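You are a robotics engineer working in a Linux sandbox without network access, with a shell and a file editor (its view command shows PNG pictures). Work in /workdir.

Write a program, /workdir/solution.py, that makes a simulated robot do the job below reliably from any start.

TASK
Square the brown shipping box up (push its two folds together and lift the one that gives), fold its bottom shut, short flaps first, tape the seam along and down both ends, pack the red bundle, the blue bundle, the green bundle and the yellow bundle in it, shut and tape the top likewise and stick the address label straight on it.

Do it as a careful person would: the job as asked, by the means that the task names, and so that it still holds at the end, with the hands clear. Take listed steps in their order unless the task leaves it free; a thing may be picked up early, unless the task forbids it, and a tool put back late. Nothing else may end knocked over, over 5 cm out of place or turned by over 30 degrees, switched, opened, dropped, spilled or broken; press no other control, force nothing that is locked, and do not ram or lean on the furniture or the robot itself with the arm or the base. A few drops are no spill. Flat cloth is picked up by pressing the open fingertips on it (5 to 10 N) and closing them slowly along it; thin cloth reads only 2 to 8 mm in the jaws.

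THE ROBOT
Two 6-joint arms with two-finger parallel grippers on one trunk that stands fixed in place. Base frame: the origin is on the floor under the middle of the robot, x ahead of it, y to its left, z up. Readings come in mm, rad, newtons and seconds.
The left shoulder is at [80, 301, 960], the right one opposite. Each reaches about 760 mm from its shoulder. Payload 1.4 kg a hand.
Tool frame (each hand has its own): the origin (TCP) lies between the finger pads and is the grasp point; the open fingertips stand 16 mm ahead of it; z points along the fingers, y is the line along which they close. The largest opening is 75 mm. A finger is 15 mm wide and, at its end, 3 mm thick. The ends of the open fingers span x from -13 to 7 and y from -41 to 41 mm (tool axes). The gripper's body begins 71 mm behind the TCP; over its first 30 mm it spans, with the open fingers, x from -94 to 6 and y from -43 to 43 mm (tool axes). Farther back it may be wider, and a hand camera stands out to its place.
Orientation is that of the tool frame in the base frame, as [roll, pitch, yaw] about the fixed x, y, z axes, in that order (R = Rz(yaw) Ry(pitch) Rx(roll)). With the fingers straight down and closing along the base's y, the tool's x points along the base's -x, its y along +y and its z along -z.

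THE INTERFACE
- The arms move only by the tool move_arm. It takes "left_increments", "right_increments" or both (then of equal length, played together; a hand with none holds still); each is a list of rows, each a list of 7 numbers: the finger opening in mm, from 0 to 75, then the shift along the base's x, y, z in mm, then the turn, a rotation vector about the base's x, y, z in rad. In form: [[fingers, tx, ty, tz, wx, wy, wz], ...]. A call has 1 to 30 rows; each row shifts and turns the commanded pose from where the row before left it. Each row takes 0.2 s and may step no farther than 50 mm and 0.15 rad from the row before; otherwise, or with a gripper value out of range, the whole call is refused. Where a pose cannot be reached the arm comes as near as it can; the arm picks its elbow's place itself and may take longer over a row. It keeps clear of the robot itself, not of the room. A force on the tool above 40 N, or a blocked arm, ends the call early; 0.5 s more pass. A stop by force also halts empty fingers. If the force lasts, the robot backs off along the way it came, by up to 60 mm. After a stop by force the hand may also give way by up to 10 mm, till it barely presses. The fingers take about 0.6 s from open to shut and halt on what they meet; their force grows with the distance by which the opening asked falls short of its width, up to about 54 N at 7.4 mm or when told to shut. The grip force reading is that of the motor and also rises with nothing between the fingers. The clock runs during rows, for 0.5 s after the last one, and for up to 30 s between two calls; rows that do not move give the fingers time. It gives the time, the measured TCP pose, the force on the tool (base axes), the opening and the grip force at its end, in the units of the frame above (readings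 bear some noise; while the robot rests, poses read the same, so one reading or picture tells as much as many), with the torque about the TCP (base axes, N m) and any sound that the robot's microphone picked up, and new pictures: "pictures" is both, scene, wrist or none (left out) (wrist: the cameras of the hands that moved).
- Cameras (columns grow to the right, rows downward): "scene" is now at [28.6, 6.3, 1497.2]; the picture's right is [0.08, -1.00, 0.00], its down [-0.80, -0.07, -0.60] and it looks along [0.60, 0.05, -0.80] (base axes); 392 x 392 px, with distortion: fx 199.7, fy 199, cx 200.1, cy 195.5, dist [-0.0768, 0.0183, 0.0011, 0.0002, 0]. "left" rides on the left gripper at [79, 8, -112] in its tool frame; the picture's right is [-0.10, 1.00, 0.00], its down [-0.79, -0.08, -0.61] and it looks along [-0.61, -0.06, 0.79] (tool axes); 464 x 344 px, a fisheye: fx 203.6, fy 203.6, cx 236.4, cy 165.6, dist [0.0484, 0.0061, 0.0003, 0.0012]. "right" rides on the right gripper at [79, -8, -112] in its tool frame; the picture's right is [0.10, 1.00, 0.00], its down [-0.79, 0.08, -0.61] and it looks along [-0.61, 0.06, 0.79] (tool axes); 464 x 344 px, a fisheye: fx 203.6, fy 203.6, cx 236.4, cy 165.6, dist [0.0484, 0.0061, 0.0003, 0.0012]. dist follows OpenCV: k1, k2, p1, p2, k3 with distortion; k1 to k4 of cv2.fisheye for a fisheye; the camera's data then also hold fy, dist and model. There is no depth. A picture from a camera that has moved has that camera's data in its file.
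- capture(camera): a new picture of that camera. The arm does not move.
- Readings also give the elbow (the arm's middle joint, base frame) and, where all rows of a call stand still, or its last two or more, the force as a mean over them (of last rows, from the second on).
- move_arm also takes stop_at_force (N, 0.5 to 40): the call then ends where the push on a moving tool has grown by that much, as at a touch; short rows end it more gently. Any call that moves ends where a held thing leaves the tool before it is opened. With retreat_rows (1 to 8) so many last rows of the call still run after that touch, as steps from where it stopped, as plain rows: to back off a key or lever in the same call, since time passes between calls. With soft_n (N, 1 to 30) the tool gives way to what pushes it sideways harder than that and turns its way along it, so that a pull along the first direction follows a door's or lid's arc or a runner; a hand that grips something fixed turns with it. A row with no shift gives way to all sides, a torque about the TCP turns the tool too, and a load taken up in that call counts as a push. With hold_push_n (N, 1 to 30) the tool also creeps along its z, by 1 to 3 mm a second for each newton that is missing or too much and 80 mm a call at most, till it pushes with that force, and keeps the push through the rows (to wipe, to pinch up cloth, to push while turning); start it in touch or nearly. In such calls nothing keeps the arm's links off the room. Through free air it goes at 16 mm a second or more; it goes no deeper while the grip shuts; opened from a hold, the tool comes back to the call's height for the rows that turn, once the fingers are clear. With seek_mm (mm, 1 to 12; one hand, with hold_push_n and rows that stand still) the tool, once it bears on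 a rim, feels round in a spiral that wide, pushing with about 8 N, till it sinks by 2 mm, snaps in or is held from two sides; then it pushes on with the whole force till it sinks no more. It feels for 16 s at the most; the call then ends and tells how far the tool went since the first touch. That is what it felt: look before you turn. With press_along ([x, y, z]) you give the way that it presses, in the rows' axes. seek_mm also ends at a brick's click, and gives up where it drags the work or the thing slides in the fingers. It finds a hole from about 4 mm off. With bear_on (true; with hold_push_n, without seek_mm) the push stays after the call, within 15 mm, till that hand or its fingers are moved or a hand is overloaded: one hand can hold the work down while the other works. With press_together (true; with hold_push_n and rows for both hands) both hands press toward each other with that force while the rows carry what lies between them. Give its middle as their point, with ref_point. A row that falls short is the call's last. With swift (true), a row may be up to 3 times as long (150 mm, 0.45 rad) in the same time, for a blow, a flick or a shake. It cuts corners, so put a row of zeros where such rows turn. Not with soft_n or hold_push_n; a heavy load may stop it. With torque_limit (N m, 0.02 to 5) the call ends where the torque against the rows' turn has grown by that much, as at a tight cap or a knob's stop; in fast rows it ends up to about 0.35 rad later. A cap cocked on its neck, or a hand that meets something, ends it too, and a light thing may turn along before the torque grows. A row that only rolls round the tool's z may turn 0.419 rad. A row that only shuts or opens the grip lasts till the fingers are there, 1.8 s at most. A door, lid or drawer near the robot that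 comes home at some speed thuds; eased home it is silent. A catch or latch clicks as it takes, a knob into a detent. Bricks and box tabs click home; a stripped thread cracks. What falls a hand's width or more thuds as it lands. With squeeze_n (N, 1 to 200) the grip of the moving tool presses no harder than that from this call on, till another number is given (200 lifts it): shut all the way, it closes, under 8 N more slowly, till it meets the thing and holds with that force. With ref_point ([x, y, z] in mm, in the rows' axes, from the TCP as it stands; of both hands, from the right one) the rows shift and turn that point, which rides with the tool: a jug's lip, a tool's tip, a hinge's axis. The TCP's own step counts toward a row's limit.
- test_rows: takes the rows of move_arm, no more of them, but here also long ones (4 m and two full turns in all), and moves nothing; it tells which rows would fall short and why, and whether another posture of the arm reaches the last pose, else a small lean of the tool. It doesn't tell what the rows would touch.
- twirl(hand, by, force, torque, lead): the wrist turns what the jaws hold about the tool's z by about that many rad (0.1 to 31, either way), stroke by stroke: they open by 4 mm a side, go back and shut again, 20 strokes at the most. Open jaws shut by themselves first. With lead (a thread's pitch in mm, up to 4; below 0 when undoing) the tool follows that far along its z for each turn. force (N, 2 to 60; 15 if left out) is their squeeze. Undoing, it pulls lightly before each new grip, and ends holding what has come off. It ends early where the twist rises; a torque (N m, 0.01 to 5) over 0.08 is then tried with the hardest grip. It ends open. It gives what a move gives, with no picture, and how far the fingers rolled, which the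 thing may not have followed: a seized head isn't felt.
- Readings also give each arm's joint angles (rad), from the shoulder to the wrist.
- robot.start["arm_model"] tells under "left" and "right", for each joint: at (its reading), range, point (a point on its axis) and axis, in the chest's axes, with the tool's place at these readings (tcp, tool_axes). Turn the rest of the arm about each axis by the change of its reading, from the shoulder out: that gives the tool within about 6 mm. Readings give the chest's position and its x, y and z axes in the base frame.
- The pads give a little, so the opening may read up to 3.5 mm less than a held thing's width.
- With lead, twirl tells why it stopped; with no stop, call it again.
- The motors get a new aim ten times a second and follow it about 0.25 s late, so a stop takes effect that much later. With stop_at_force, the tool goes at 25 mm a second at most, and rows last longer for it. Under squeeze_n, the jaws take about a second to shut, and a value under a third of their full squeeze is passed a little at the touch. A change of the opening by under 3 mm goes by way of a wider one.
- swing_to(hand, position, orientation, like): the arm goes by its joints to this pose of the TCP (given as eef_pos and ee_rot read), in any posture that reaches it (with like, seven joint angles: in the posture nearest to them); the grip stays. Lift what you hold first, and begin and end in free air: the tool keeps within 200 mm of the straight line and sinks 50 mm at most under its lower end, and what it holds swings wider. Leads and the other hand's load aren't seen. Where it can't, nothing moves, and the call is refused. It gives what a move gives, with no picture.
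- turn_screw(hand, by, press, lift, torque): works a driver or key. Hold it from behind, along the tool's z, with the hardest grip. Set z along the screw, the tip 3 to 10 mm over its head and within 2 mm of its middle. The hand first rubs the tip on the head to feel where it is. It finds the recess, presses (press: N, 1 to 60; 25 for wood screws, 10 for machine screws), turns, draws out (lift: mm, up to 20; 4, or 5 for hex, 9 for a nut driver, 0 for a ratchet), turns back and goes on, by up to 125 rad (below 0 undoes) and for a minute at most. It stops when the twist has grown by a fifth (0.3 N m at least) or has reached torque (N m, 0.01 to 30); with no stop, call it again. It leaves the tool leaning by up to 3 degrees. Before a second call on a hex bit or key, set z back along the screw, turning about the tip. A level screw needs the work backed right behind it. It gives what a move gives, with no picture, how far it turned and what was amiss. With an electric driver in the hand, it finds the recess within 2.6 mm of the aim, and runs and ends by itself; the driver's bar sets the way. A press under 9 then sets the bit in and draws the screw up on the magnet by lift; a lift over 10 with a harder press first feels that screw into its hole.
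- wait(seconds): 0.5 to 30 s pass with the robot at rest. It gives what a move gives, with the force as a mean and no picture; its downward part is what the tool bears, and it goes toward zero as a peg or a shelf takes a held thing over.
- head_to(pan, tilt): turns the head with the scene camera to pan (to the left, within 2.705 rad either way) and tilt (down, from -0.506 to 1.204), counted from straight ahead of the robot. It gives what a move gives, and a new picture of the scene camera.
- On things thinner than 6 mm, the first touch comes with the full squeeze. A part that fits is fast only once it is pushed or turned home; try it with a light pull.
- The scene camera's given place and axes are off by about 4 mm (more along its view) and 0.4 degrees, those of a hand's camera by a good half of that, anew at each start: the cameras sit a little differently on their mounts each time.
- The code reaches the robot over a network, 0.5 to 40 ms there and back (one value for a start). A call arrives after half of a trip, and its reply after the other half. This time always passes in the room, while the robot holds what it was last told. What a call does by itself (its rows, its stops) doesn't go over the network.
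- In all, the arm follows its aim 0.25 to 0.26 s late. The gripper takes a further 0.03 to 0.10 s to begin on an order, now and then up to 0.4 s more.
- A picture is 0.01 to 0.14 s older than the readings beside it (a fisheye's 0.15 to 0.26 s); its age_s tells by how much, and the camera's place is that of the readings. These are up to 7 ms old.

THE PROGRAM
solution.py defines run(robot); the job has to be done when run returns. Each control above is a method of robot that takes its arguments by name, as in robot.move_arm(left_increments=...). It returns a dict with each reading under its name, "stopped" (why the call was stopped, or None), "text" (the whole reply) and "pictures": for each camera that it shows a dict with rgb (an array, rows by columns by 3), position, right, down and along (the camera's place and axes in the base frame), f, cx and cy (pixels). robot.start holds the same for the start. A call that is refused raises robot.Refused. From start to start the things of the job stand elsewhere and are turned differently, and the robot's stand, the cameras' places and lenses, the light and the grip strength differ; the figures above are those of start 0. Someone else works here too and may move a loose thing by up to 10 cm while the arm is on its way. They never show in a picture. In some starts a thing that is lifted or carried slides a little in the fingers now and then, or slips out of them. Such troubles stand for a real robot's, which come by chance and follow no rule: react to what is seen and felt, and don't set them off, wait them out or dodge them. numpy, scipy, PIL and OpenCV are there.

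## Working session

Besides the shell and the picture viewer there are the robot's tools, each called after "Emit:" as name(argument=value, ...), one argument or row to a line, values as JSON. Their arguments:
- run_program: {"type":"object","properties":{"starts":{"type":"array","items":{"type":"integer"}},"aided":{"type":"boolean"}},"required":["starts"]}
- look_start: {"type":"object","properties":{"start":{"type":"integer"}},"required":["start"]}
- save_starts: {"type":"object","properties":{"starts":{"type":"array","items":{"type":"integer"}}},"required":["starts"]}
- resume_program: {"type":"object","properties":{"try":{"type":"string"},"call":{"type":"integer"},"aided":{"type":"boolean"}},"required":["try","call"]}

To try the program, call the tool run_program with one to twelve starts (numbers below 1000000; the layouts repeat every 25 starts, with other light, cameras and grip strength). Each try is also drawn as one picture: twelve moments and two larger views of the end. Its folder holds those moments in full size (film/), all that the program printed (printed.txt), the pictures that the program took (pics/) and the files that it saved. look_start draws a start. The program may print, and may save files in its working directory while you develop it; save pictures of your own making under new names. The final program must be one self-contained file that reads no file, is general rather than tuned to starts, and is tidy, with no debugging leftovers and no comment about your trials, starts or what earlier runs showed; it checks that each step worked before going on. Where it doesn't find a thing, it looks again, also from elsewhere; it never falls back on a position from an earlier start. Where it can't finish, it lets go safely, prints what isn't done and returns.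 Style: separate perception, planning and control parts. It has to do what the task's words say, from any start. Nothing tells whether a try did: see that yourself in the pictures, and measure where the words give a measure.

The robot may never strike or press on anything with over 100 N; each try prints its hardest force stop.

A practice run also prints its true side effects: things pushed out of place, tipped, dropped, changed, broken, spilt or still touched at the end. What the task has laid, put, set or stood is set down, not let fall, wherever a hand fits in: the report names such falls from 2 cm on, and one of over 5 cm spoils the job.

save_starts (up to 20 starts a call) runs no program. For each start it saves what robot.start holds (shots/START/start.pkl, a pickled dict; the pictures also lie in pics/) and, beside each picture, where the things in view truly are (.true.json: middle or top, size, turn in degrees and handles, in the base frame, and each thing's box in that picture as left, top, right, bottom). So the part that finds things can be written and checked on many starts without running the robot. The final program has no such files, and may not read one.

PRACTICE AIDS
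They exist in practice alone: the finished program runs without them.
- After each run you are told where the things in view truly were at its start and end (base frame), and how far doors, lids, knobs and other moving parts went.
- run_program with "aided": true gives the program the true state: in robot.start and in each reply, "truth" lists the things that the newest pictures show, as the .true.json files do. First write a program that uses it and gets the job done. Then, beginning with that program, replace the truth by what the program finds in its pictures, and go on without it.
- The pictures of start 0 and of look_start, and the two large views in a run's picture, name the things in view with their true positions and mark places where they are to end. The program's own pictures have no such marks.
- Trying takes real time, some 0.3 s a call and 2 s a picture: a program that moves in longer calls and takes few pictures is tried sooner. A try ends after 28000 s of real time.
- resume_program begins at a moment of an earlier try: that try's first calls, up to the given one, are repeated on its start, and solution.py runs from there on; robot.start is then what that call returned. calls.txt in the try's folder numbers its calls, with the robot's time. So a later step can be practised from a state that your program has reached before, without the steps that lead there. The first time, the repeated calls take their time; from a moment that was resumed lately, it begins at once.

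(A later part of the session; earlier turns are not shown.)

```bash
cd /workdir; wc -l src/*.py
```

```text
   185 src/a_geom.py
   189 src/b_things.py
   128 src/c0_view.py
   149 src/c1_match.py
    97 src/c2_calib.py
   111 src/c3_eyes.py
   156 src/d_planning.py
   167 src/e0_handling.py
   119 src/e1_box.py
   182 src/e2_top.py
   258 src/f_control.py
   187 src/g0_handling.py
   450 src/g1_job.py
  2378 total
```

```bash
cd /workdir && cat src/g1_job.py
```

```text
# ============================================================================
# Control: the steps of the job
# ============================================================================
class Job(Handler):
    def __init__(self, robot):
        super().__init__(robot)
        self.loose, self.gun_home = ["gun", *BUNDLES], None
        self.lane = self.steering = 0.0     # how far left of the seam the roller should run, and how much more it is told

    def steps(self):
        def shutting(end):
            return [(f"folding the {end} shut", self.fold_flaps), (f"taping the {end}", self.tape)]

        return [("looking the table over", self.survey),
                ("making room", self.make_room),
                ("squaring the box up", self.square),
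                ("standing the box bottom up", self.stand_up),
                *shutting("bottom"),
                ("turning the box over", self.turn_over),
                *((f"packing the {NAMES[name]}", self.pack, name) for name in BUNDLES),
                *shutting("top"),
                ("sticking the label on", self.label),
                ("putting the tape gun back", self.put_gun_back)]

    def survey(self):
        """Find everything, and calibrate the arms on the flat box and the instruction card."""
        rig, scene = self.rig, self.scene
        self.park(*self.arms)
        rig.turn_head(0.0)
        views = self.views()
        self.eyes.survey(views[0])
        for name in NAMES:
            if not self.eyes.find(name, views):
                self.locate(name)
        for goals in self.plan.vantage_points():
            with suppress(NoRoom):
                rig.travel(goals)
                views += [rig.view(hand) for hand in HANDS]
        self.park(*self.arms)
        calibration = Calibration(rig.arms, views, scene.box.foot, scene.places["leaflet"])
        if np.median(calibration.agreement) < 0.6 or calibration.agreement[0] < 0.5:
            raise Trouble("the cameras' views of the box don't agree")
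        rig.adopt(calibration)
        foot, scene.places["leaflet"] = calibration.things(calibration.values)
        scene.put("box", foot)
        views = self.views()
        scene.places["table"] = find_table(views[0])
        for name in NAMES:
            self.eyes.find(name, views)
        self.eyes.lit_card, self.gun_home = self.eyes.brightness(views[0], scene.box), scene.frame("gun")

    def make_room(self):
        """Clear the things from around the flat box, and slide it to where both hands reach it well."""
        self.locate("box")
        foot = self.plan.squaring_place()
        self.clear(self.plan.work_zone() + self.plan.squaring_zone(foot), self.loose)
        for _ in range(3):
            if np.less(gap(self.scene.box.foot, foot), (16, 0.07)).all():
                return
            self.drag("box", self.approach("box", self.plan.slide, foot), 7)
            self.locate("box", *self.arms)
        raise Trouble("the flat box doesn't slide")

    def square(self):
        """Push the folds together, lift the right one, and bend the walls past square so that they stay there."""
        rig, left, right = self.rig, self.left, self.right
        plan = self.approach("box", self.plan.squaring)
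        flat = self.scene.box
        left.push_point, right.push_point = TIP, FOLD_FINGER - 8 * EZ

        def lift(shear, newtons=0.0, down=0.0, up=0.0):
            return flat.foot @ fold_lift(shear, up), flat.foot[:3, :3] @ (0, newtons, -down)

        def hold(newtons):
            return flat.foot @ FOLD_STOP, flat.foot[:3, :3] @ (0, -newtons, -3 - newtons / 20)

        self.reach(plan, flat.foot, 0.15, rest=1)
        rig.settle(left, right)
        self.reach(plan, flat.foot, step=8)
        for newtons in (28, 29):
            for stage, step in (([(2, 0), (2, newtons)], 5), ([(14, newtons)], 6), ([(22, 18), (32, 9), (45, 4)], 8)):
                rig.move({left: [hold(n) for _, n in stage], right: [lift(*s) for s in stage]}, step, rest=3)
            if self.eyes.shear(self.views(), [flat.raised(a) for a in (10, 40)]) > 27:
                break
            rig.move({right: [lift(a, 4) for a in (30, 15, 2)]}, 12)
        else:
            raise Trouble("the box doesn't open")
        rig.move({left: hold(2), right: [lift(a, 2) for a in range(54, 100, 9)] + [lift(100, 1, 3)]}, 12)
        rig.move({left: [(left.goal, EASE), flat.foot @ shifted(FOLD_STOP, (-10, 45, 50)),
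                         flat.foot @ shifted(FOLD_STOP, (-60, 190, 150))]}, 25)
        rig.move({right: [lift(a, 1, 2) for a in range(105, 136, 5)]}, 12)
        rig.wait(4)
        rig.move({right: [lift(a, up=up) for a, up in zip(range(130, 79, -10), (8, 12, 12, 15, 26, 45))]}, 10)
        rig.move({right: shifted(right.goal, (-50, -120, 20))})
        self.eyes.shear(self.views(), [flat.raised(85)])

    def stand_up(self):
        self.clear(self.plan.work_zone() + self.plan.turning_zone(self.scene.box.foot), self.loose)
        self.quarter_turn([(self.plan.folding_place @ pose(R=rz(90)), -8), *self.plan.feet(9)])

    def turn_over(self):
        """Two quarter turns bring the taped bottom down."""
        feet = self.plan.feet(0)
        self.clear(self.plan.work_zone() + self.plan.turning_zone(feet[0][0]), self.loose)
        while self.scene.box.lower != Carton.SHUT:
            if abs(self.scene.box.yaw) > 10:
                self.tip(0, feet)
            self.quarter_turn(feet)

    def quarter_turn(self, feet):
        with suppress(NoRoom):
            return self.tip(90, feet)
        self.tip(0, self.plan.turning_feet(feet))
        self.tip(90, feet)

    def tip(self, angle, feet):
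        """Squeeze the box between the hands, turn it and set it down."""
        plan = self.approach("box", self.plan.turn, angle, feet)
        before = self.scene.box
        self.reach(plan, before.foot, step=7)
        for arm in self.arms:
            arm.push_point = NAIL
        for way in ([before.foot], plan.way):
            self.rig.move({t.arm: [(t.at(frame), -7.5 * t.arm.side * frame[:3, 1]) for frame in way]
                           for t in plan.touches}, 13, rest=2)
        self.rig.press({arm: EASE for arm in self.arms}, rest=2)
        self.scene.box = plan.result
        self.reach(plan, plan.way[-1], 1)
        if angle and not self.eyes.turned(self.views()[0], plan.result, before.changed(foot=feet[0][0])):
            raise Trouble("the box didn't turn with the hands")

    def bring_box(self, feet, leeway=(32, 0.15)):
        """See to it that the upright box stands near the first of the feet, or at least on one of them."""
        self.locate("box")
        if np.greater(gap(self.scene.box.foot, feet[0][0]), leeway).any():
            if self.scene.box.upper == Carton.SHUT:
                self.tip(0, feet)
            else:
                self.swing(feet[0][0])

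    def swing(self, foot, *bends):
        """Pinch a flap, bend it to one of these angles, if any, and turn the box by it."""
        rig, left, right = self.rig, self.left, self.right
        plan = self.approach("box", self.plan.swing, foot, bends)
        box = self.scene.box
        self.reach(plan, box.foot, rest=1)
        rig.jaws({left: SHUT}, rows=4)
        if not 1 < left.width < 8:
            raise Trouble(f"the jaws shut to {left.width:.0f} mm on the flap")
        self.scene.box = plan.result.changed(foot=blend(box.foot, foot, 0.5))
        if bends:
            rig.move({left: plan.way[1:5]}, 12, rest=6)
        if right.push.any():
            rig.withdraw(right, *np.array([(20, 0, 40), (150, 0, 50)]) @ box.foot[:3, :3].T)
        rig.move({left: plan.way[5:-1]}, 20, rest=2)
        self.scene.box = plan.result
        rig.jaws({left: plan.touches[0].width})
        rig.move({left: plan.way[-1]}, 20)

    def stroke(self, plan, arm, angles, newtons):
        """The stops that take a hand with its flap through angles, pushing so hard at each."""
        box, (k, posing) = self.scene.box, plan.result[arm]
        arm.push_point = RIGHT_NAIL if arm.grip else NAIL
        return [(box.foot @ posing(a), -n * (box.foot @ box.flap(k, a))[:3, 0]) for a, n in np.broadcast(angles, newtons)]

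    def fold(self, plan, strokes, step=12, rest=2):
        self.rig.move({arm: self.stroke(plan, arm, *strokes[arm]) for arm in plan.arms if arm in strokes}, step, rest=rest)

    def on_flap(self, arm, k):
        """At what angle the fingertips stand about a flap's hinge, and how far from it."""
        out, _, up = apply(inv(self.scene.box.foot @ self.scene.box.flap(k, 0)) @ arm.pose, arm.push_point)
        return deg(math.atan2(-out, up)), math.hypot(out, up)

    def note_flap(self, k, angle):
        self.scene.box = self.scene.box.bent(k, angle)

    def fold_flaps(self):
        """A long flap jams on short ones that spring up, so it is tucked over them while a hand keeps them down."""
        along = self.plan.taping_feet
        if self.scene.packed and self.scene.box.upper == Carton.OPEN:
            with suppress(NoRoom):      # the box has stood on this flap; leaning in, it would block the short ones
                self.swing(self.scene.box.foot, -14)
        if self.scene.box.upper[2] < 34:
            self.fold_short_flaps()
            self.swing(along[0][0], 72, 69, 66, 62)
        self.bring_box(along, (45, 0.2))
        self.fold_long_flaps()

    def fold_short_flaps(self):
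        """Crease the short flaps as far as the contents allow. The right hand stays on its flap."""
        left, right = self.arms
        self.bring_box([(self.plan.folding_place, 0)], (32, 0.1))
        limit, firmly = (103, 7) if self.scene.packed else (152, 3.5)
        jobs = {right: (0, -8, limit)} if self.scene.box.upper[2] else {left: (1, -8, 152), right: (0, -8, limit)}
        plan = self.approach("box", self.plan.flaps, jobs)
        for k in (0, 1):
            self.note_flap(k, 88)
        angles = np.arange(2, 153, 10)
        newtons = np.interp(angles, (0, 55), (0, 3.5))
        self.fold(plan, {left: (angles, newtons),
                         right: (np.minimum(angles, limit), np.where(angles > limit, firmly, newtons))})
        self.rig.wait(4)
        short = [arm for arm, (k, *_) in jobs.items() if self.on_flap(arm, k)[0] < (88, 132)[k]]
        angles = np.arange(140, 50, -12)
        self.fold(plan, {left: (angles, 0), right: (np.clip(angles, 100, limit), firmly / 2)}, 15, 0)
        if short:
            raise Trouble(f"the {short[0].name} short flap doesn't fold far enough")

    def fold_long_flaps(self):
        """Crease the long flaps in turn. The left hand stays astride its edge, so that the right can't shove the box."""
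        rig, left, right, rests = self.rig, self.left, self.right, self.scene.box.upper
        plan = self.approach("box", self.plan.flaps, {left: (2, rests[2] - 8, 90), right: (3, rests[3] - 8, 90)})
        self.fold(plan, {left: ([rests[2]], 0), right: ([rests[3]], 0)}, rest=0)
        self.fold(plan, {left: (np.linspace(rests[2], 90, 8), np.linspace(1, 8, 8))})
        self.check_long_flap(left, 2)
        stops = self.stroke(plan, right, np.linspace(rests[3], 90, 12), [3, *np.linspace(5, 8, 11)])
        astride = self.stroke(plan, left, [90], 0)[0][0]
        rig.move({left: (astride, -11 * EZ)})
        rig.move({right: stops, left: [(astride, push * (-0.8, -0.8, 0) - 11 * EZ) for _, push in stops]}, 12, rest=2)
        self.check_long_flap(right, 3)
        rig.wait(3)
        self.fold(plan, dict.fromkeys(self.arms, (range(90, 20, -10), (4, 2, 1, 0, 0, 0, 0))), 15, 0)

    def check_long_flap(self, arm, k):
        self.locate("box")
        angle, radius = self.on_flap(arm, k)
        if abs(angle - 90) > 19 or not 35 < radius < 92:
            self.note_flap(k, 0.8 * self.scene.box.upper[k])
            for arm in self.arms:
                self.rig.withdraw(arm, self.scene.box.foot[:3, :3] @ (0, 70 * arm.side, 60))
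            raise Trouble("a long flap jams")
        self.note_flap(k, Carton.AJAR[k])

    def take_gun(self):
        """Take the gun the way round that taping needs; turn it on the table first if that is out of reach."""
        for zone in (self.plan.work_zone(), []):
            with suppress(NoRoom):
                return self.pick("gun", self.plan.take_gun)
            with suppress(NoRoom):
                self.shift("gun", zone, for_use=True)
        return self.pick("gun", self.plan.take_gun)

    def hold_down(self, plan, newtons):
        self.left.push_point = NAIL
        touch, foot = plan.touches[0], self.scene.box.foot
        ajar = self.scene.box.upper != Carton.SHUT
        self.rig.move({self.left: [touch.at(foot, 0.65), (touch.at(foot, 0.35), -EZ * 6 * ajar),
                                   (touch.at(foot), -EZ * 10 * ajar), (touch.at(foot), -EZ * newtons)]}, 8, rest=2)
        self.scene.box = self.scene.box.changed(upper=Carton.SHUT)

    def roll(self, *stops, step=7):
        """Take the roller through stops (along the seam, height, tilt, push along, push down); tell what was heard."""
        box, arm = self.scene.box, self.right
        self.rig.heard, arm.push_point = "", apply(inv(arm.grasp), ROLLER)
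        lane = box.foot @ pose(EY * (self.lane + self.steering))
        self.rig.move({arm: [(lane @ rolling(box, *stop) @ arm.grasp, -ahead * lane[:3, 0] - down * EZ)
                             for *stop, ahead, down in stops]}, step, rest=2)
        return self.rig.heard

    def lay(self, along_seam, tilt):
        """Roll on along the lid. If the tape isn't heard coming off the roll, press harder and a little to either side."""
        arm, lane = self.right, self.lane
        for self.lane, push in ((lane, 9), (lane + 7, 10), (lane - 7, 11), (lane, 11)):
            heard = self.roll((along_seam, 12, tilt, 0, push))
            if "snap" in heard:
                raise Trouble("the tape parted too early")
            astray = apply(inv(self.scene.box.foot) @ arm.pose @ inv(arm.grasp), ROLLER)[1] - self.lane
            self.steering -= np.clip(0.7 * astray, -5, 5)
            if "rip" in heard:
                return

    def tape(self):
        """Lay one strip up the far end, along the seam and down the near end."""
        self.seam()
        self.bring_box(self.plan.taping_feet, (32, 0.15) if self.plan.can_tape() else (5, 0.03))
        if not self.right.thing:
            self.take_gun()
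        self.start_strip()
        self.finish_strip()
        self.park(self.left)
        self.set_aside(self.right)
        taped = self.seam()
        if taped.mean() < 0.9 or not taped[-1]:
            raise Trouble("the tape doesn't cover the whole seam")

    def seam(self):
        """Look where the seam is taped. A bit of tape at its far end keeps the flaps shut."""
        self.scene.box = self.scene.box.changed(upper=Carton.AJAR)
        self.park(*self.arms)
        self.scene.box = self.scene.box.changed(upper=Carton.SHUT)
        self.locate("box")
        taped = self.eyes.tape(self.views()[0], self.scene.box)
        if not taped[1:4].all():
            self.scene.box = self.scene.box.changed(upper=Carton.AJAR)
        return taped

    def start_strip(self):
        """While the left hand holds the flaps down, roll up the far end and a short way along the seam."""
        rig, right = self.rig, self.right
        rig.travel({right: self.scene.box.foot @ shifted(rolling(self.scene.box, -168, 20, 78), (0, -60, 0)) @ right.grasp})
        self.hold_down(self.approach("box", self.plan.hold), 17)
        self.locate("box", self.left)
        self.check_grasp(right)
        self.lane = self.steering = 0
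        self.roll((-165, 10, 87, 0, 0), (-160, -46, 87, 0, 0), step=20)
        rig.settle(right)
        for self.lane, height, push in ((1, -46, 6.5), (1, -38, 7.5), (-11, -40, 7.5), (13, -40, 7.5)):
            if "rip" in self.roll((-148, height, 87, 0, 0), (-136, height, 87, 0, 0), (-136, height, 87, push, 0)):
                break
        else:
            raise Trouble("the tape doesn't take hold on the box's end")
        self.roll((-136, -17, 87, 6.5, 0), (-136, -16, 87, 0, 0))
        self.steering = 7
        self.roll((-140, -4, 85, 0, 0), (-140, 30, 70, 0, 0), (-110, 32, 58, 0, 0), (-110, 20, 55, 0, 0),
                  (-110, 12, 55, 0, 1), (-110, 12, 55, 0, 9), step=12)
        self.lay(-64, 55)
        self.roll((-68, 12, 55, 0, 3))

    def finish_strip(self):
        """The left hand makes way and holds the box beside the seam; roll on, down the near end, and part the tape."""
        rig, left, foot = self.rig, self.left, self.scene.box.foot
        beside = self.plan.hold(beside=True)
        rig.move({left: [(shifted(left.goal, foot[:3, :3] @ way), -EZ * newtons)
                         for way, newtons in (((-8, 0, 0), 3), ((-45, 15, 8), 0), ((-55, 120, 35), 0))]}, 20)
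        left.grip = beside.touches[0].width
        rig.travel({left: beside.touches[0].at(foot, 1)})
        self.hold_down(beside, 10)
        for along_seam, tilt in ((0, 50), (55, 46), (110, 42)):
            self.lay(along_seam, tilt)
        self.steering *= 0.4
        self.roll((116, 14, 40, 0, 2), (135, 14, 40, 0, 0), (155, 10, 40, 0, 0), (150, -14, 40, 0, 0))
        rig.press({left: -17 * EZ})
        self.roll((136, -14, 40, 0, 0), (136, -14, 40, -7, 0))
        for self.lane, push in ((self.lane, 7), (self.lane + 8, 8.5), (self.lane - 8, 8.5)):
            if "rip" in self.roll((136, -56, 40, -push, 0)):
                break
        else:
            raise Trouble("the tape doesn't stick to the box's near end")
        self.roll((136, -56, 40, 0, 0))
        rig.move({self.right: self.plan.parting()}, 15)
        rig.withdraw(left, (0, 40, 60))

    def gun_is_back(self, *arms):
        self.locate("gun", *arms)
        return np.less(gap(self.scene.frame("gun"), self.gun_home), (40, 0.25)).all()

    def put_gun_back(self):
        self.park(*self.arms)
        if self.gun_is_back():
            return
        self.locate("box")
        if not self.plan.gun_returns(self.gun_home):
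            self.tip(0, self.plan.feet(0, aside=70))
        plan = self.pick("gun", lambda: self.plan.move("gun", self.plan.gun_returns(self.gun_home)))
        self.put(self.right, plan.way[0])
        if not self.gun_is_back(self.right):
            raise Trouble("the tape gun isn't back in its place")
        self.park(*self.arms)

    def pack(self, name):
        rig, arm = self.rig, self.left
        self.park(*self.arms)
        self.bring_box([(self.plan.packing_place, 0)])
        for _ in range(5):
            with suppress(NoRoom):
                self.pick(name, self.plan.take_for_packing, name)
                break
            self.shift(name, [], for_use=True)
        else:
            raise Trouble(f"the {NAMES[name]} can't be taken so that it fits into the box")
        rig.travel({arm: self.scene.box.foot @ choose(self.plan.lowering(arm.grasp), "lower the bundle")[0]})
        self.locate("box", arm)
        way = [self.scene.box.foot @ T for T in choose(self.plan.lowering(arm.grasp), "lower the bundle")]
        rig.move({arm: way[0]})
        rig.settle(arm)
        rig.move({arm: way[1:-1]}, 20, rest=1)
        rig.settle(arm, rounds=1)
        rig.move({arm: shifted(way[-1], -EZ)}, 10, rest=2)
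        place = arm.pose @ inv(arm.grasp)
        self.release(arm, arm.width + 10)
        rig.move({arm: way[-2::-1]}, 20, rest=1)
        if not self.eyes.packed(name, [rig.view(arm.name)], pose(place[:3, 3], rz(bearing(place[:3, 0])))):
            raise Trouble(f"the {NAMES[name]} doesn't show in the box")
        self.loose.remove(name)

    def label(self):
        """Peel the label off its feeder and stick it on one half of the lid, along the seam."""
        self.park(*self.arms)
        self.locate("box")
        if not (self.plan.label_plans(self.scene.box) or self.plan.label_feet()):
            self.put_gun_back()
        if not self.plan.label_plans(self.scene.box):
            self.tip(0, self.plan.label_feet())
        plan = self.approach("feeder", self.plan.take_label)
        self.peel(plan)
        self.stick(*plan.result)
        self.locate("box")
        wanted = self.scene.box.foot @ self.scene.box.lid @ pose(EY * plan.result[1])
        seen = self.eyes.label(self.views(), wanted)
        if seen is None or gap(seen, wanted)[1] > rad(10):
            raise Spoilt("the label doesn't show straight on the lid")

    def peel(self, plan):
        rig, arm, feeder = self.rig, self.right, self.scene.frame("feeder")
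        self.reach(plan, feeder, step=8, rest=1)
        rig.settle(arm)
        rig.jaws({arm: SHUT}, rows=5)
        rig.move({arm: [shifted(arm.goal, EZ * up) for up in (8, 50, 110)]}, 7)

    def stick(self, grasp, side, slope):
        """Lay the label's far end on the lid, hold it there while the jaws slide off, and press the rest on."""
        rig, left, right = self.rig, self.left, self.right
        box = self.scene.box
        rig.travel({right: laying(box, side, slope, 120) @ grasp, left: self.plan.smoothing(30, side + 90).at(box.foot, 2)})
        if self.eyes.label(self.views(), self.scene.frame("feeder")) is not None:
            raise Trouble("the label is still on its feeder")
        self.locate("box", left)
        box = self.scene.box
        rig.move({right: laying(box, side, slope, 100) @ grasp})
        rig.settle(right)
        rig.move({right: [laying(box, side, slope, h) @ grasp for h in (70, 55, 40, 28, 15)]}, 5, rest=2)
        self.smooth(30, side)
        rig.jaws({right: 8}, rows=4)
        back = -unit(right.goal[:3, 2] * (1, 1, 0))
        rig.move({right: shifted(right.goal, 48 * back)}, 4, rest=1)
        rig.move({right: shifted(right.goal, 10 * back + 50 * EZ)}, 12)
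        self.park(right)
        for x in (0, -32):
            self.smooth(x, side)
        rig.withdraw(left, EZ * 50)
        self.park(left)

    def smooth(self, x, y):
        arm, touch, foot = self.left, self.plan.smoothing(x, y), self.scene.box.foot
        arm.grip, arm.push_point = touch.width, NAIL
        self.rig.move({arm: [(arm.goal, EASE), shifted(arm.goal, EZ * 25 * arm.push.any()), touch.at(foot, 1)]}, 15)
        self.rig.move({arm: [touch.at(foot), (touch.at(foot), -9 * EZ)]}, 6, rest=4)


def run(robot):
    job = Job(robot)
    steps = job.steps()
    for k, (_, step, *args) in enumerate(steps):
        try:
            job.attempt(step, *args)
        except (Trouble, robot.Refused) as trouble:
            job.let_go()
            print(f"Giving up: {trouble}. Not done: {'; '.join(s[0] for s in steps[k:])}.")
            return
    print("The box is packed, taped and labelled.")
```

```bash
cd /workdir && cat src/e2_top.py
```

```text
# ============================================================================
# Planning: flaps, tape, packing and the label
# ============================================================================
def folding(box, k, turn, angle):
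    """Shut fingers on the outside of flap k, in the frame of the box's foot."""
    pitch = np.interp(angle, (0, 90, 135, 150), (60, 42, 25, 19)) if k < 2 else np.interp(angle, (0, 90), (60, 50))
    axes = box.HINGES[k][:3, :3] @ rz(180 + turn) @ ry(-pitch) @ DOWN
    point = apply(box.flap(k, angle), (2, -28 * (k == 0), 66))
    return placed(point, axes, (np.interp(angle, (30, 50), (-13, 6)), 0, 16))


def straddling(box, pitch, angle):
    """The open left hand: its right fingertip is on the left long flap, the other comes down beside the wall."""
    return placed(apply(box.flap(2, angle), (2, 0, 61)), rx(-25) @ ry(-pitch) @ DOWN, RIGHT_NAIL)


def pinching(box, k, aside, turn, pitch, angle):
    """The jaws on flap k, that far along it from its middle."""
    return box.flap(k, angle) @ pose((0, aside, 61), rz(turn) @ ry(-pitch) @ DOWN)


def rolling(box, along_seam, height, tilt):
    """The tape gun, with its roller that far toward the robot from the lid's middle, and that high over it."""
    return placed(apply(box.lid, (-along_seam, 0, height)), ry(tilt) @ rx(90), ROLLER)


def label_grasp(turn, pitch=0.0):
    """The right hand's jaws over and under the label's near end, in the label's frame."""
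    return placed((-36, -10 - 0.3 * turn, 0), ry(pitch) @ rz(turn) @ aim(EX, EY), KNUCKLE)


def laying(box, side, slope, height):
    """The label's frame, when its near end is that high over the lid and its far end dips to its place."""
    ahead = 102 - math.sqrt(102 ** 2 - min(height, 55) ** 2)
    return box.foot @ placed(apply(box.lid, (ahead - 45, side, height)), ry(slope), -45 * EX)


class Planner(BoxPlanner):
    SLOTS = ((42, 12, 0), (-30, -5, 0), (42, 12, 1), (-30, -5, 1))      # a bundle's y in the box, its tilt, its layer

    def flaps(self, jobs):
        """Hands fold flaps in: {arm: (flap, start angle, end angle)}. The result is each one's pose for an angle."""
        box = self.scene.box

        def options(arm, k, start, end):
            if k == 2:
                width, manners = OPEN, [(partial(straddling, box, pitch), pitch - 30) for pitch in (12, 20, 30, 40)]
            else:
                width, manners = SHUT, [(partial(folding, box, k, turn * arm.side), turn - 15 * (k > 1))
                                        for turn in (0, 15, 28, 38)]
            for posing, odd in manners:
                touch = Touch(arm, posing(start), width, box.flap(k, start)[:3, 0] * 25)
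                poses = [box.foot @ posing(angle) for angle in np.linspace(start, end, 6)]
                yield (touch, k, posing), 0.2 * abs(odd), self.sweeps(arm, [touch.at(box.foot, 1), *poses], width, "box")

        chosen = [choose(options(arm, *job), "fold the flaps") for arm, job in jobs.items()]
        return Plan([touch for touch, *_ in chosen], result={touch.arm: manner for touch, *manner in chosen})

    def swing(self, foot, bends):
        """The left hand pinches a flap and swings the box by it. With bends, it first bends the left long flap to one."""
        box, options = self.scene.box, []
        grips = [(2, 103, -90, pitch, 34, 1.5 * abs(pitch - 66)) for pitch in (66, 56, 74) if box.upper[1]]
        if not (bends and grips):
            grips += [(k, aside, turn, pitch, 70, 0.2 * pitch + 0.1 * abs(aside) + 3 * k)
                      for k, aside, turn, pitch in product([2] if bends else range(4), (0, 45, -45), (90, -90), (0, 15, 30))
                      if not box.upper[k] and (k > 1 or not aside)]
        for k, *manner, width, cost in grips:
            start, posing = box.upper[k], partial(pinching, box, k, *manner)
            touch = Touch(self.left, posing(start), width, -55 * posing(start)[:3, 2] + EZ * 15 * (width > 50))
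            for held in bends or [start]:
                after = box.bent(k, max(0.56 * held, start)).changed(foot=foot)
                way = [*(box.foot @ posing(angle) for angle in np.linspace(start, held, 5)),
                       *(frame @ posing(np.clip(held, 0, 51)) for frame in between(box.foot, foot, 6)),
                       foot @ posing(after.upper[k])]
                way.append(way[-1] @ inv(touch.local) @ touch.at(pose(), 1))
                options.append((Plan([touch], way, after), cost - 2 * abs(held - start),
                                self.sweeps(self.left, [touch.at(box.foot, 1), *way], width, "box")))
        return choose(options, "turn the box by a flap")

    @cached_property
    def taping_feet(self):
        """At the station, or so far to its left that the gun finds room beside the box."""
        for farthest, aside, yaw in ((455, -5, -27), (447, 25, -25), (440, 50, -24)):
            feet = self.feet(yaw, aside, min(0, farthest - self.station[0]))
            if len(self.free_places("gun", [Block(feet[0][0], (270, 200, 400))], True, ("box", *BUNDLES))) > 8:
                break
        return feet

    def can_tape(self):
        farthest = self.scene.box.foot @ rolling(self.scene.box, -175, 10, 87) @ self.TAPING_GRASP
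        return Sweep(self.right, [farthest], OPEN).reach() > 5

    def hold(self, beside=False):
        """The left hand holds both long flaps down at their near end, or just the box, beside the seam."""
        box, options = self.scene.box, []
        ways = product((0, -30), [68], (-70, -58, -45), (55, 62)) if beside else product([-78], [0], (-25, -15), (42, 50))
        for x, y, turn, pitch in ways:
            local = box.lid @ placed((x, y, 0), rz(turn) @ ry(-pitch) @ DOWN, NAIL)
            touch = Touch(self.left, local, *((45, (0, 0, 30)) if beside else (OPEN, (0, 0, 70))))
            options.append((Plan([touch]), 0.1 * (turn + pitch - x),
                            self.sweeps(self.left, touch.way_in(box.foot), touch.width, "box")))
        return choose(options, "hold the box")

    def parting(self):
        """From the foot of the tape's near end, the gun draws away till the tape parts."""
        box, arm, options = self.scene.box, self.right, []
        for far, aside, tilt in product((175, 200, 225), (-135, -105), (55, 70, 85)):
            guns = [rolling(box, 160, -58, 42), shifted(rolling(box, far, -40, tilt), EY * aside)]
            way = between(*(box.foot @ gun @ arm.grasp for gun in guns), 4)
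            if math.hypot(far - 124, aside) > 135:
                options.append((way, 0.05 * tilt, [Sweep(arm, way, arm.width, self.scene.blocks("table"), None, allow=8)]))
        return best_few(options, 1, -np.inf)[0][1]

    def lowering(self, grasp):
        """Options for taking the next bundle down into the box: tool poses in the frame of the box's foot.

        The bundles go to the far end, so that the near short flap can be creased down past them.
        """
        y, tilt, layer = self.SLOTS[len(self.scene.packed)]
        foot, inside = self.scene.box.foot, self.scene.only("box", *self.scene.packed)
        for pitch, lean in product((0, -8), (0, 12, 22)):
            axes = rx(tilt) @ ry(-pitch) @ rz(0 if grasp[0, 0] < 0 else 180)
            height = 8 + 34 * layer - (PARTS["red"][0].corners() @ axes[2]).min()
            down = pose((34, y, height), axes) @ grasp
            top = pose(down[:3, 3] + (0, -0.4 * y, 200 - 34 * layer), ry(-lean) @ down[:3, :3])
            way = between(top, shifted(down, EZ * 15), 5) + [shifted(down, EX * (6 + 14 * layer))]
            poses = [foot @ T for T in way]
            yield way, 0.1 * lean - 0.4 * pitch, [
                Sweep(self.left, poses, 50, inside, allow=12),
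                Sweep(self.left, poses[:-1], 45, inside, [PARTS["red"][0].at(inv(grasp))], allow=10)]

    def take_for_packing(self, name):
        return choose(((Plan([touch]), cost - merit, sweeps) for merit, touch in self.grasps(name, (18, 24), (4,))
                       for _, cost, sweeps in self.lowering(touch.local)), f"pack the {NAMES[name]}")

    @property
    def packing_place(self):
        return pose((max(425, self.scene.places["table"][0, 3] + 105), 90, TABLE), rz(-25))

    def gun_returns(self, home):
        return [(nudged(home, x, y, 0), 0.3 * math.hypot(x, y)) for x, y in product((-18, 0, 18), (-22, 0, 22))
                if self.room_at(footprint(PARTS["gun"]), [nudged(home, x, y, 0)], self.scene.blocks("gun", "table")) > 6]

    def peeling(self, turn):
        feeder = self.scene.frame("feeder")
        for pitch in (15, 22, 28, 35, 42):
            local = label_grasp(turn, pitch)
            touch = Touch(self.right, local, 26, -30 * local[:3, 2])
            poses = touch.way_in(feeder)
            yield touch, 0.5 * (pitch - 15), [
                *self.sweeps(self.right, poses + [shifted(poses[-1], EZ * 80)], touch.width, "feeder"),
                Sweep(self.right, poses, touch.width, self.scene.only("feeder")[:1], allow=4, gain=5)]

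    def sticking(self, box, turn):
        for side, slope in product((-44, 44), (19, 26, 33)):
            poses = [laying(box, side, slope, h) @ label_grasp(turn) for h in (90, 50, 15)]
            poses.append(shifted(poses[-1], -50 * unit(poses[-1][:3, 2] * (1, 1, 0))))
            yield (side, slope), 0.5 * (slope - 19), [
                *self.sweeps(self.right, poses, 8, "box"),
                Sweep(self.right, poses[2:], 8, [part.at(box.foot) for part in box.parts], gain=4)]

    def label_plans(self, box):
        """Ways to take the label and lay it on this box: (merit, plan). The result is the grasp, side and slope."""
        return [(min(a, b) - 0.2 * abs(turn - 35), Plan([touch], result=(label_grasp(turn), *manner)))
                for turn in (20, 30, 38, 45, 52, 60) for b, manner in best_few(self.sticking(box, turn), 1)
                for a, touch in best_few(self.peeling(turn), 1)]

    def take_label(self):
        for _, plan in sorted(self.label_plans(self.scene.box), key=lambda p: -p[0]):
            return plan
        raise NoRoom("there is no room or reach to take the label and lay it on the box")

    def label_feet(self):
        """Where the box could stand for labelling."""
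        return [(foot, cost) for foot, cost in self.feet(0, aside=70) + self.feet(-20, aside=70)
                if self.label_plans(self.scene.box.changed(foot=foot))]

    def smoothing(self, x, y):
        """The left hand's fingertips on the lid."""
        return Touch(self.left, self.scene.box.lid @ placed((x, y, 0), rz(-65) @ ry(-GRIPPING) @ DOWN, NAIL), 24, (0, 0, 30))
```

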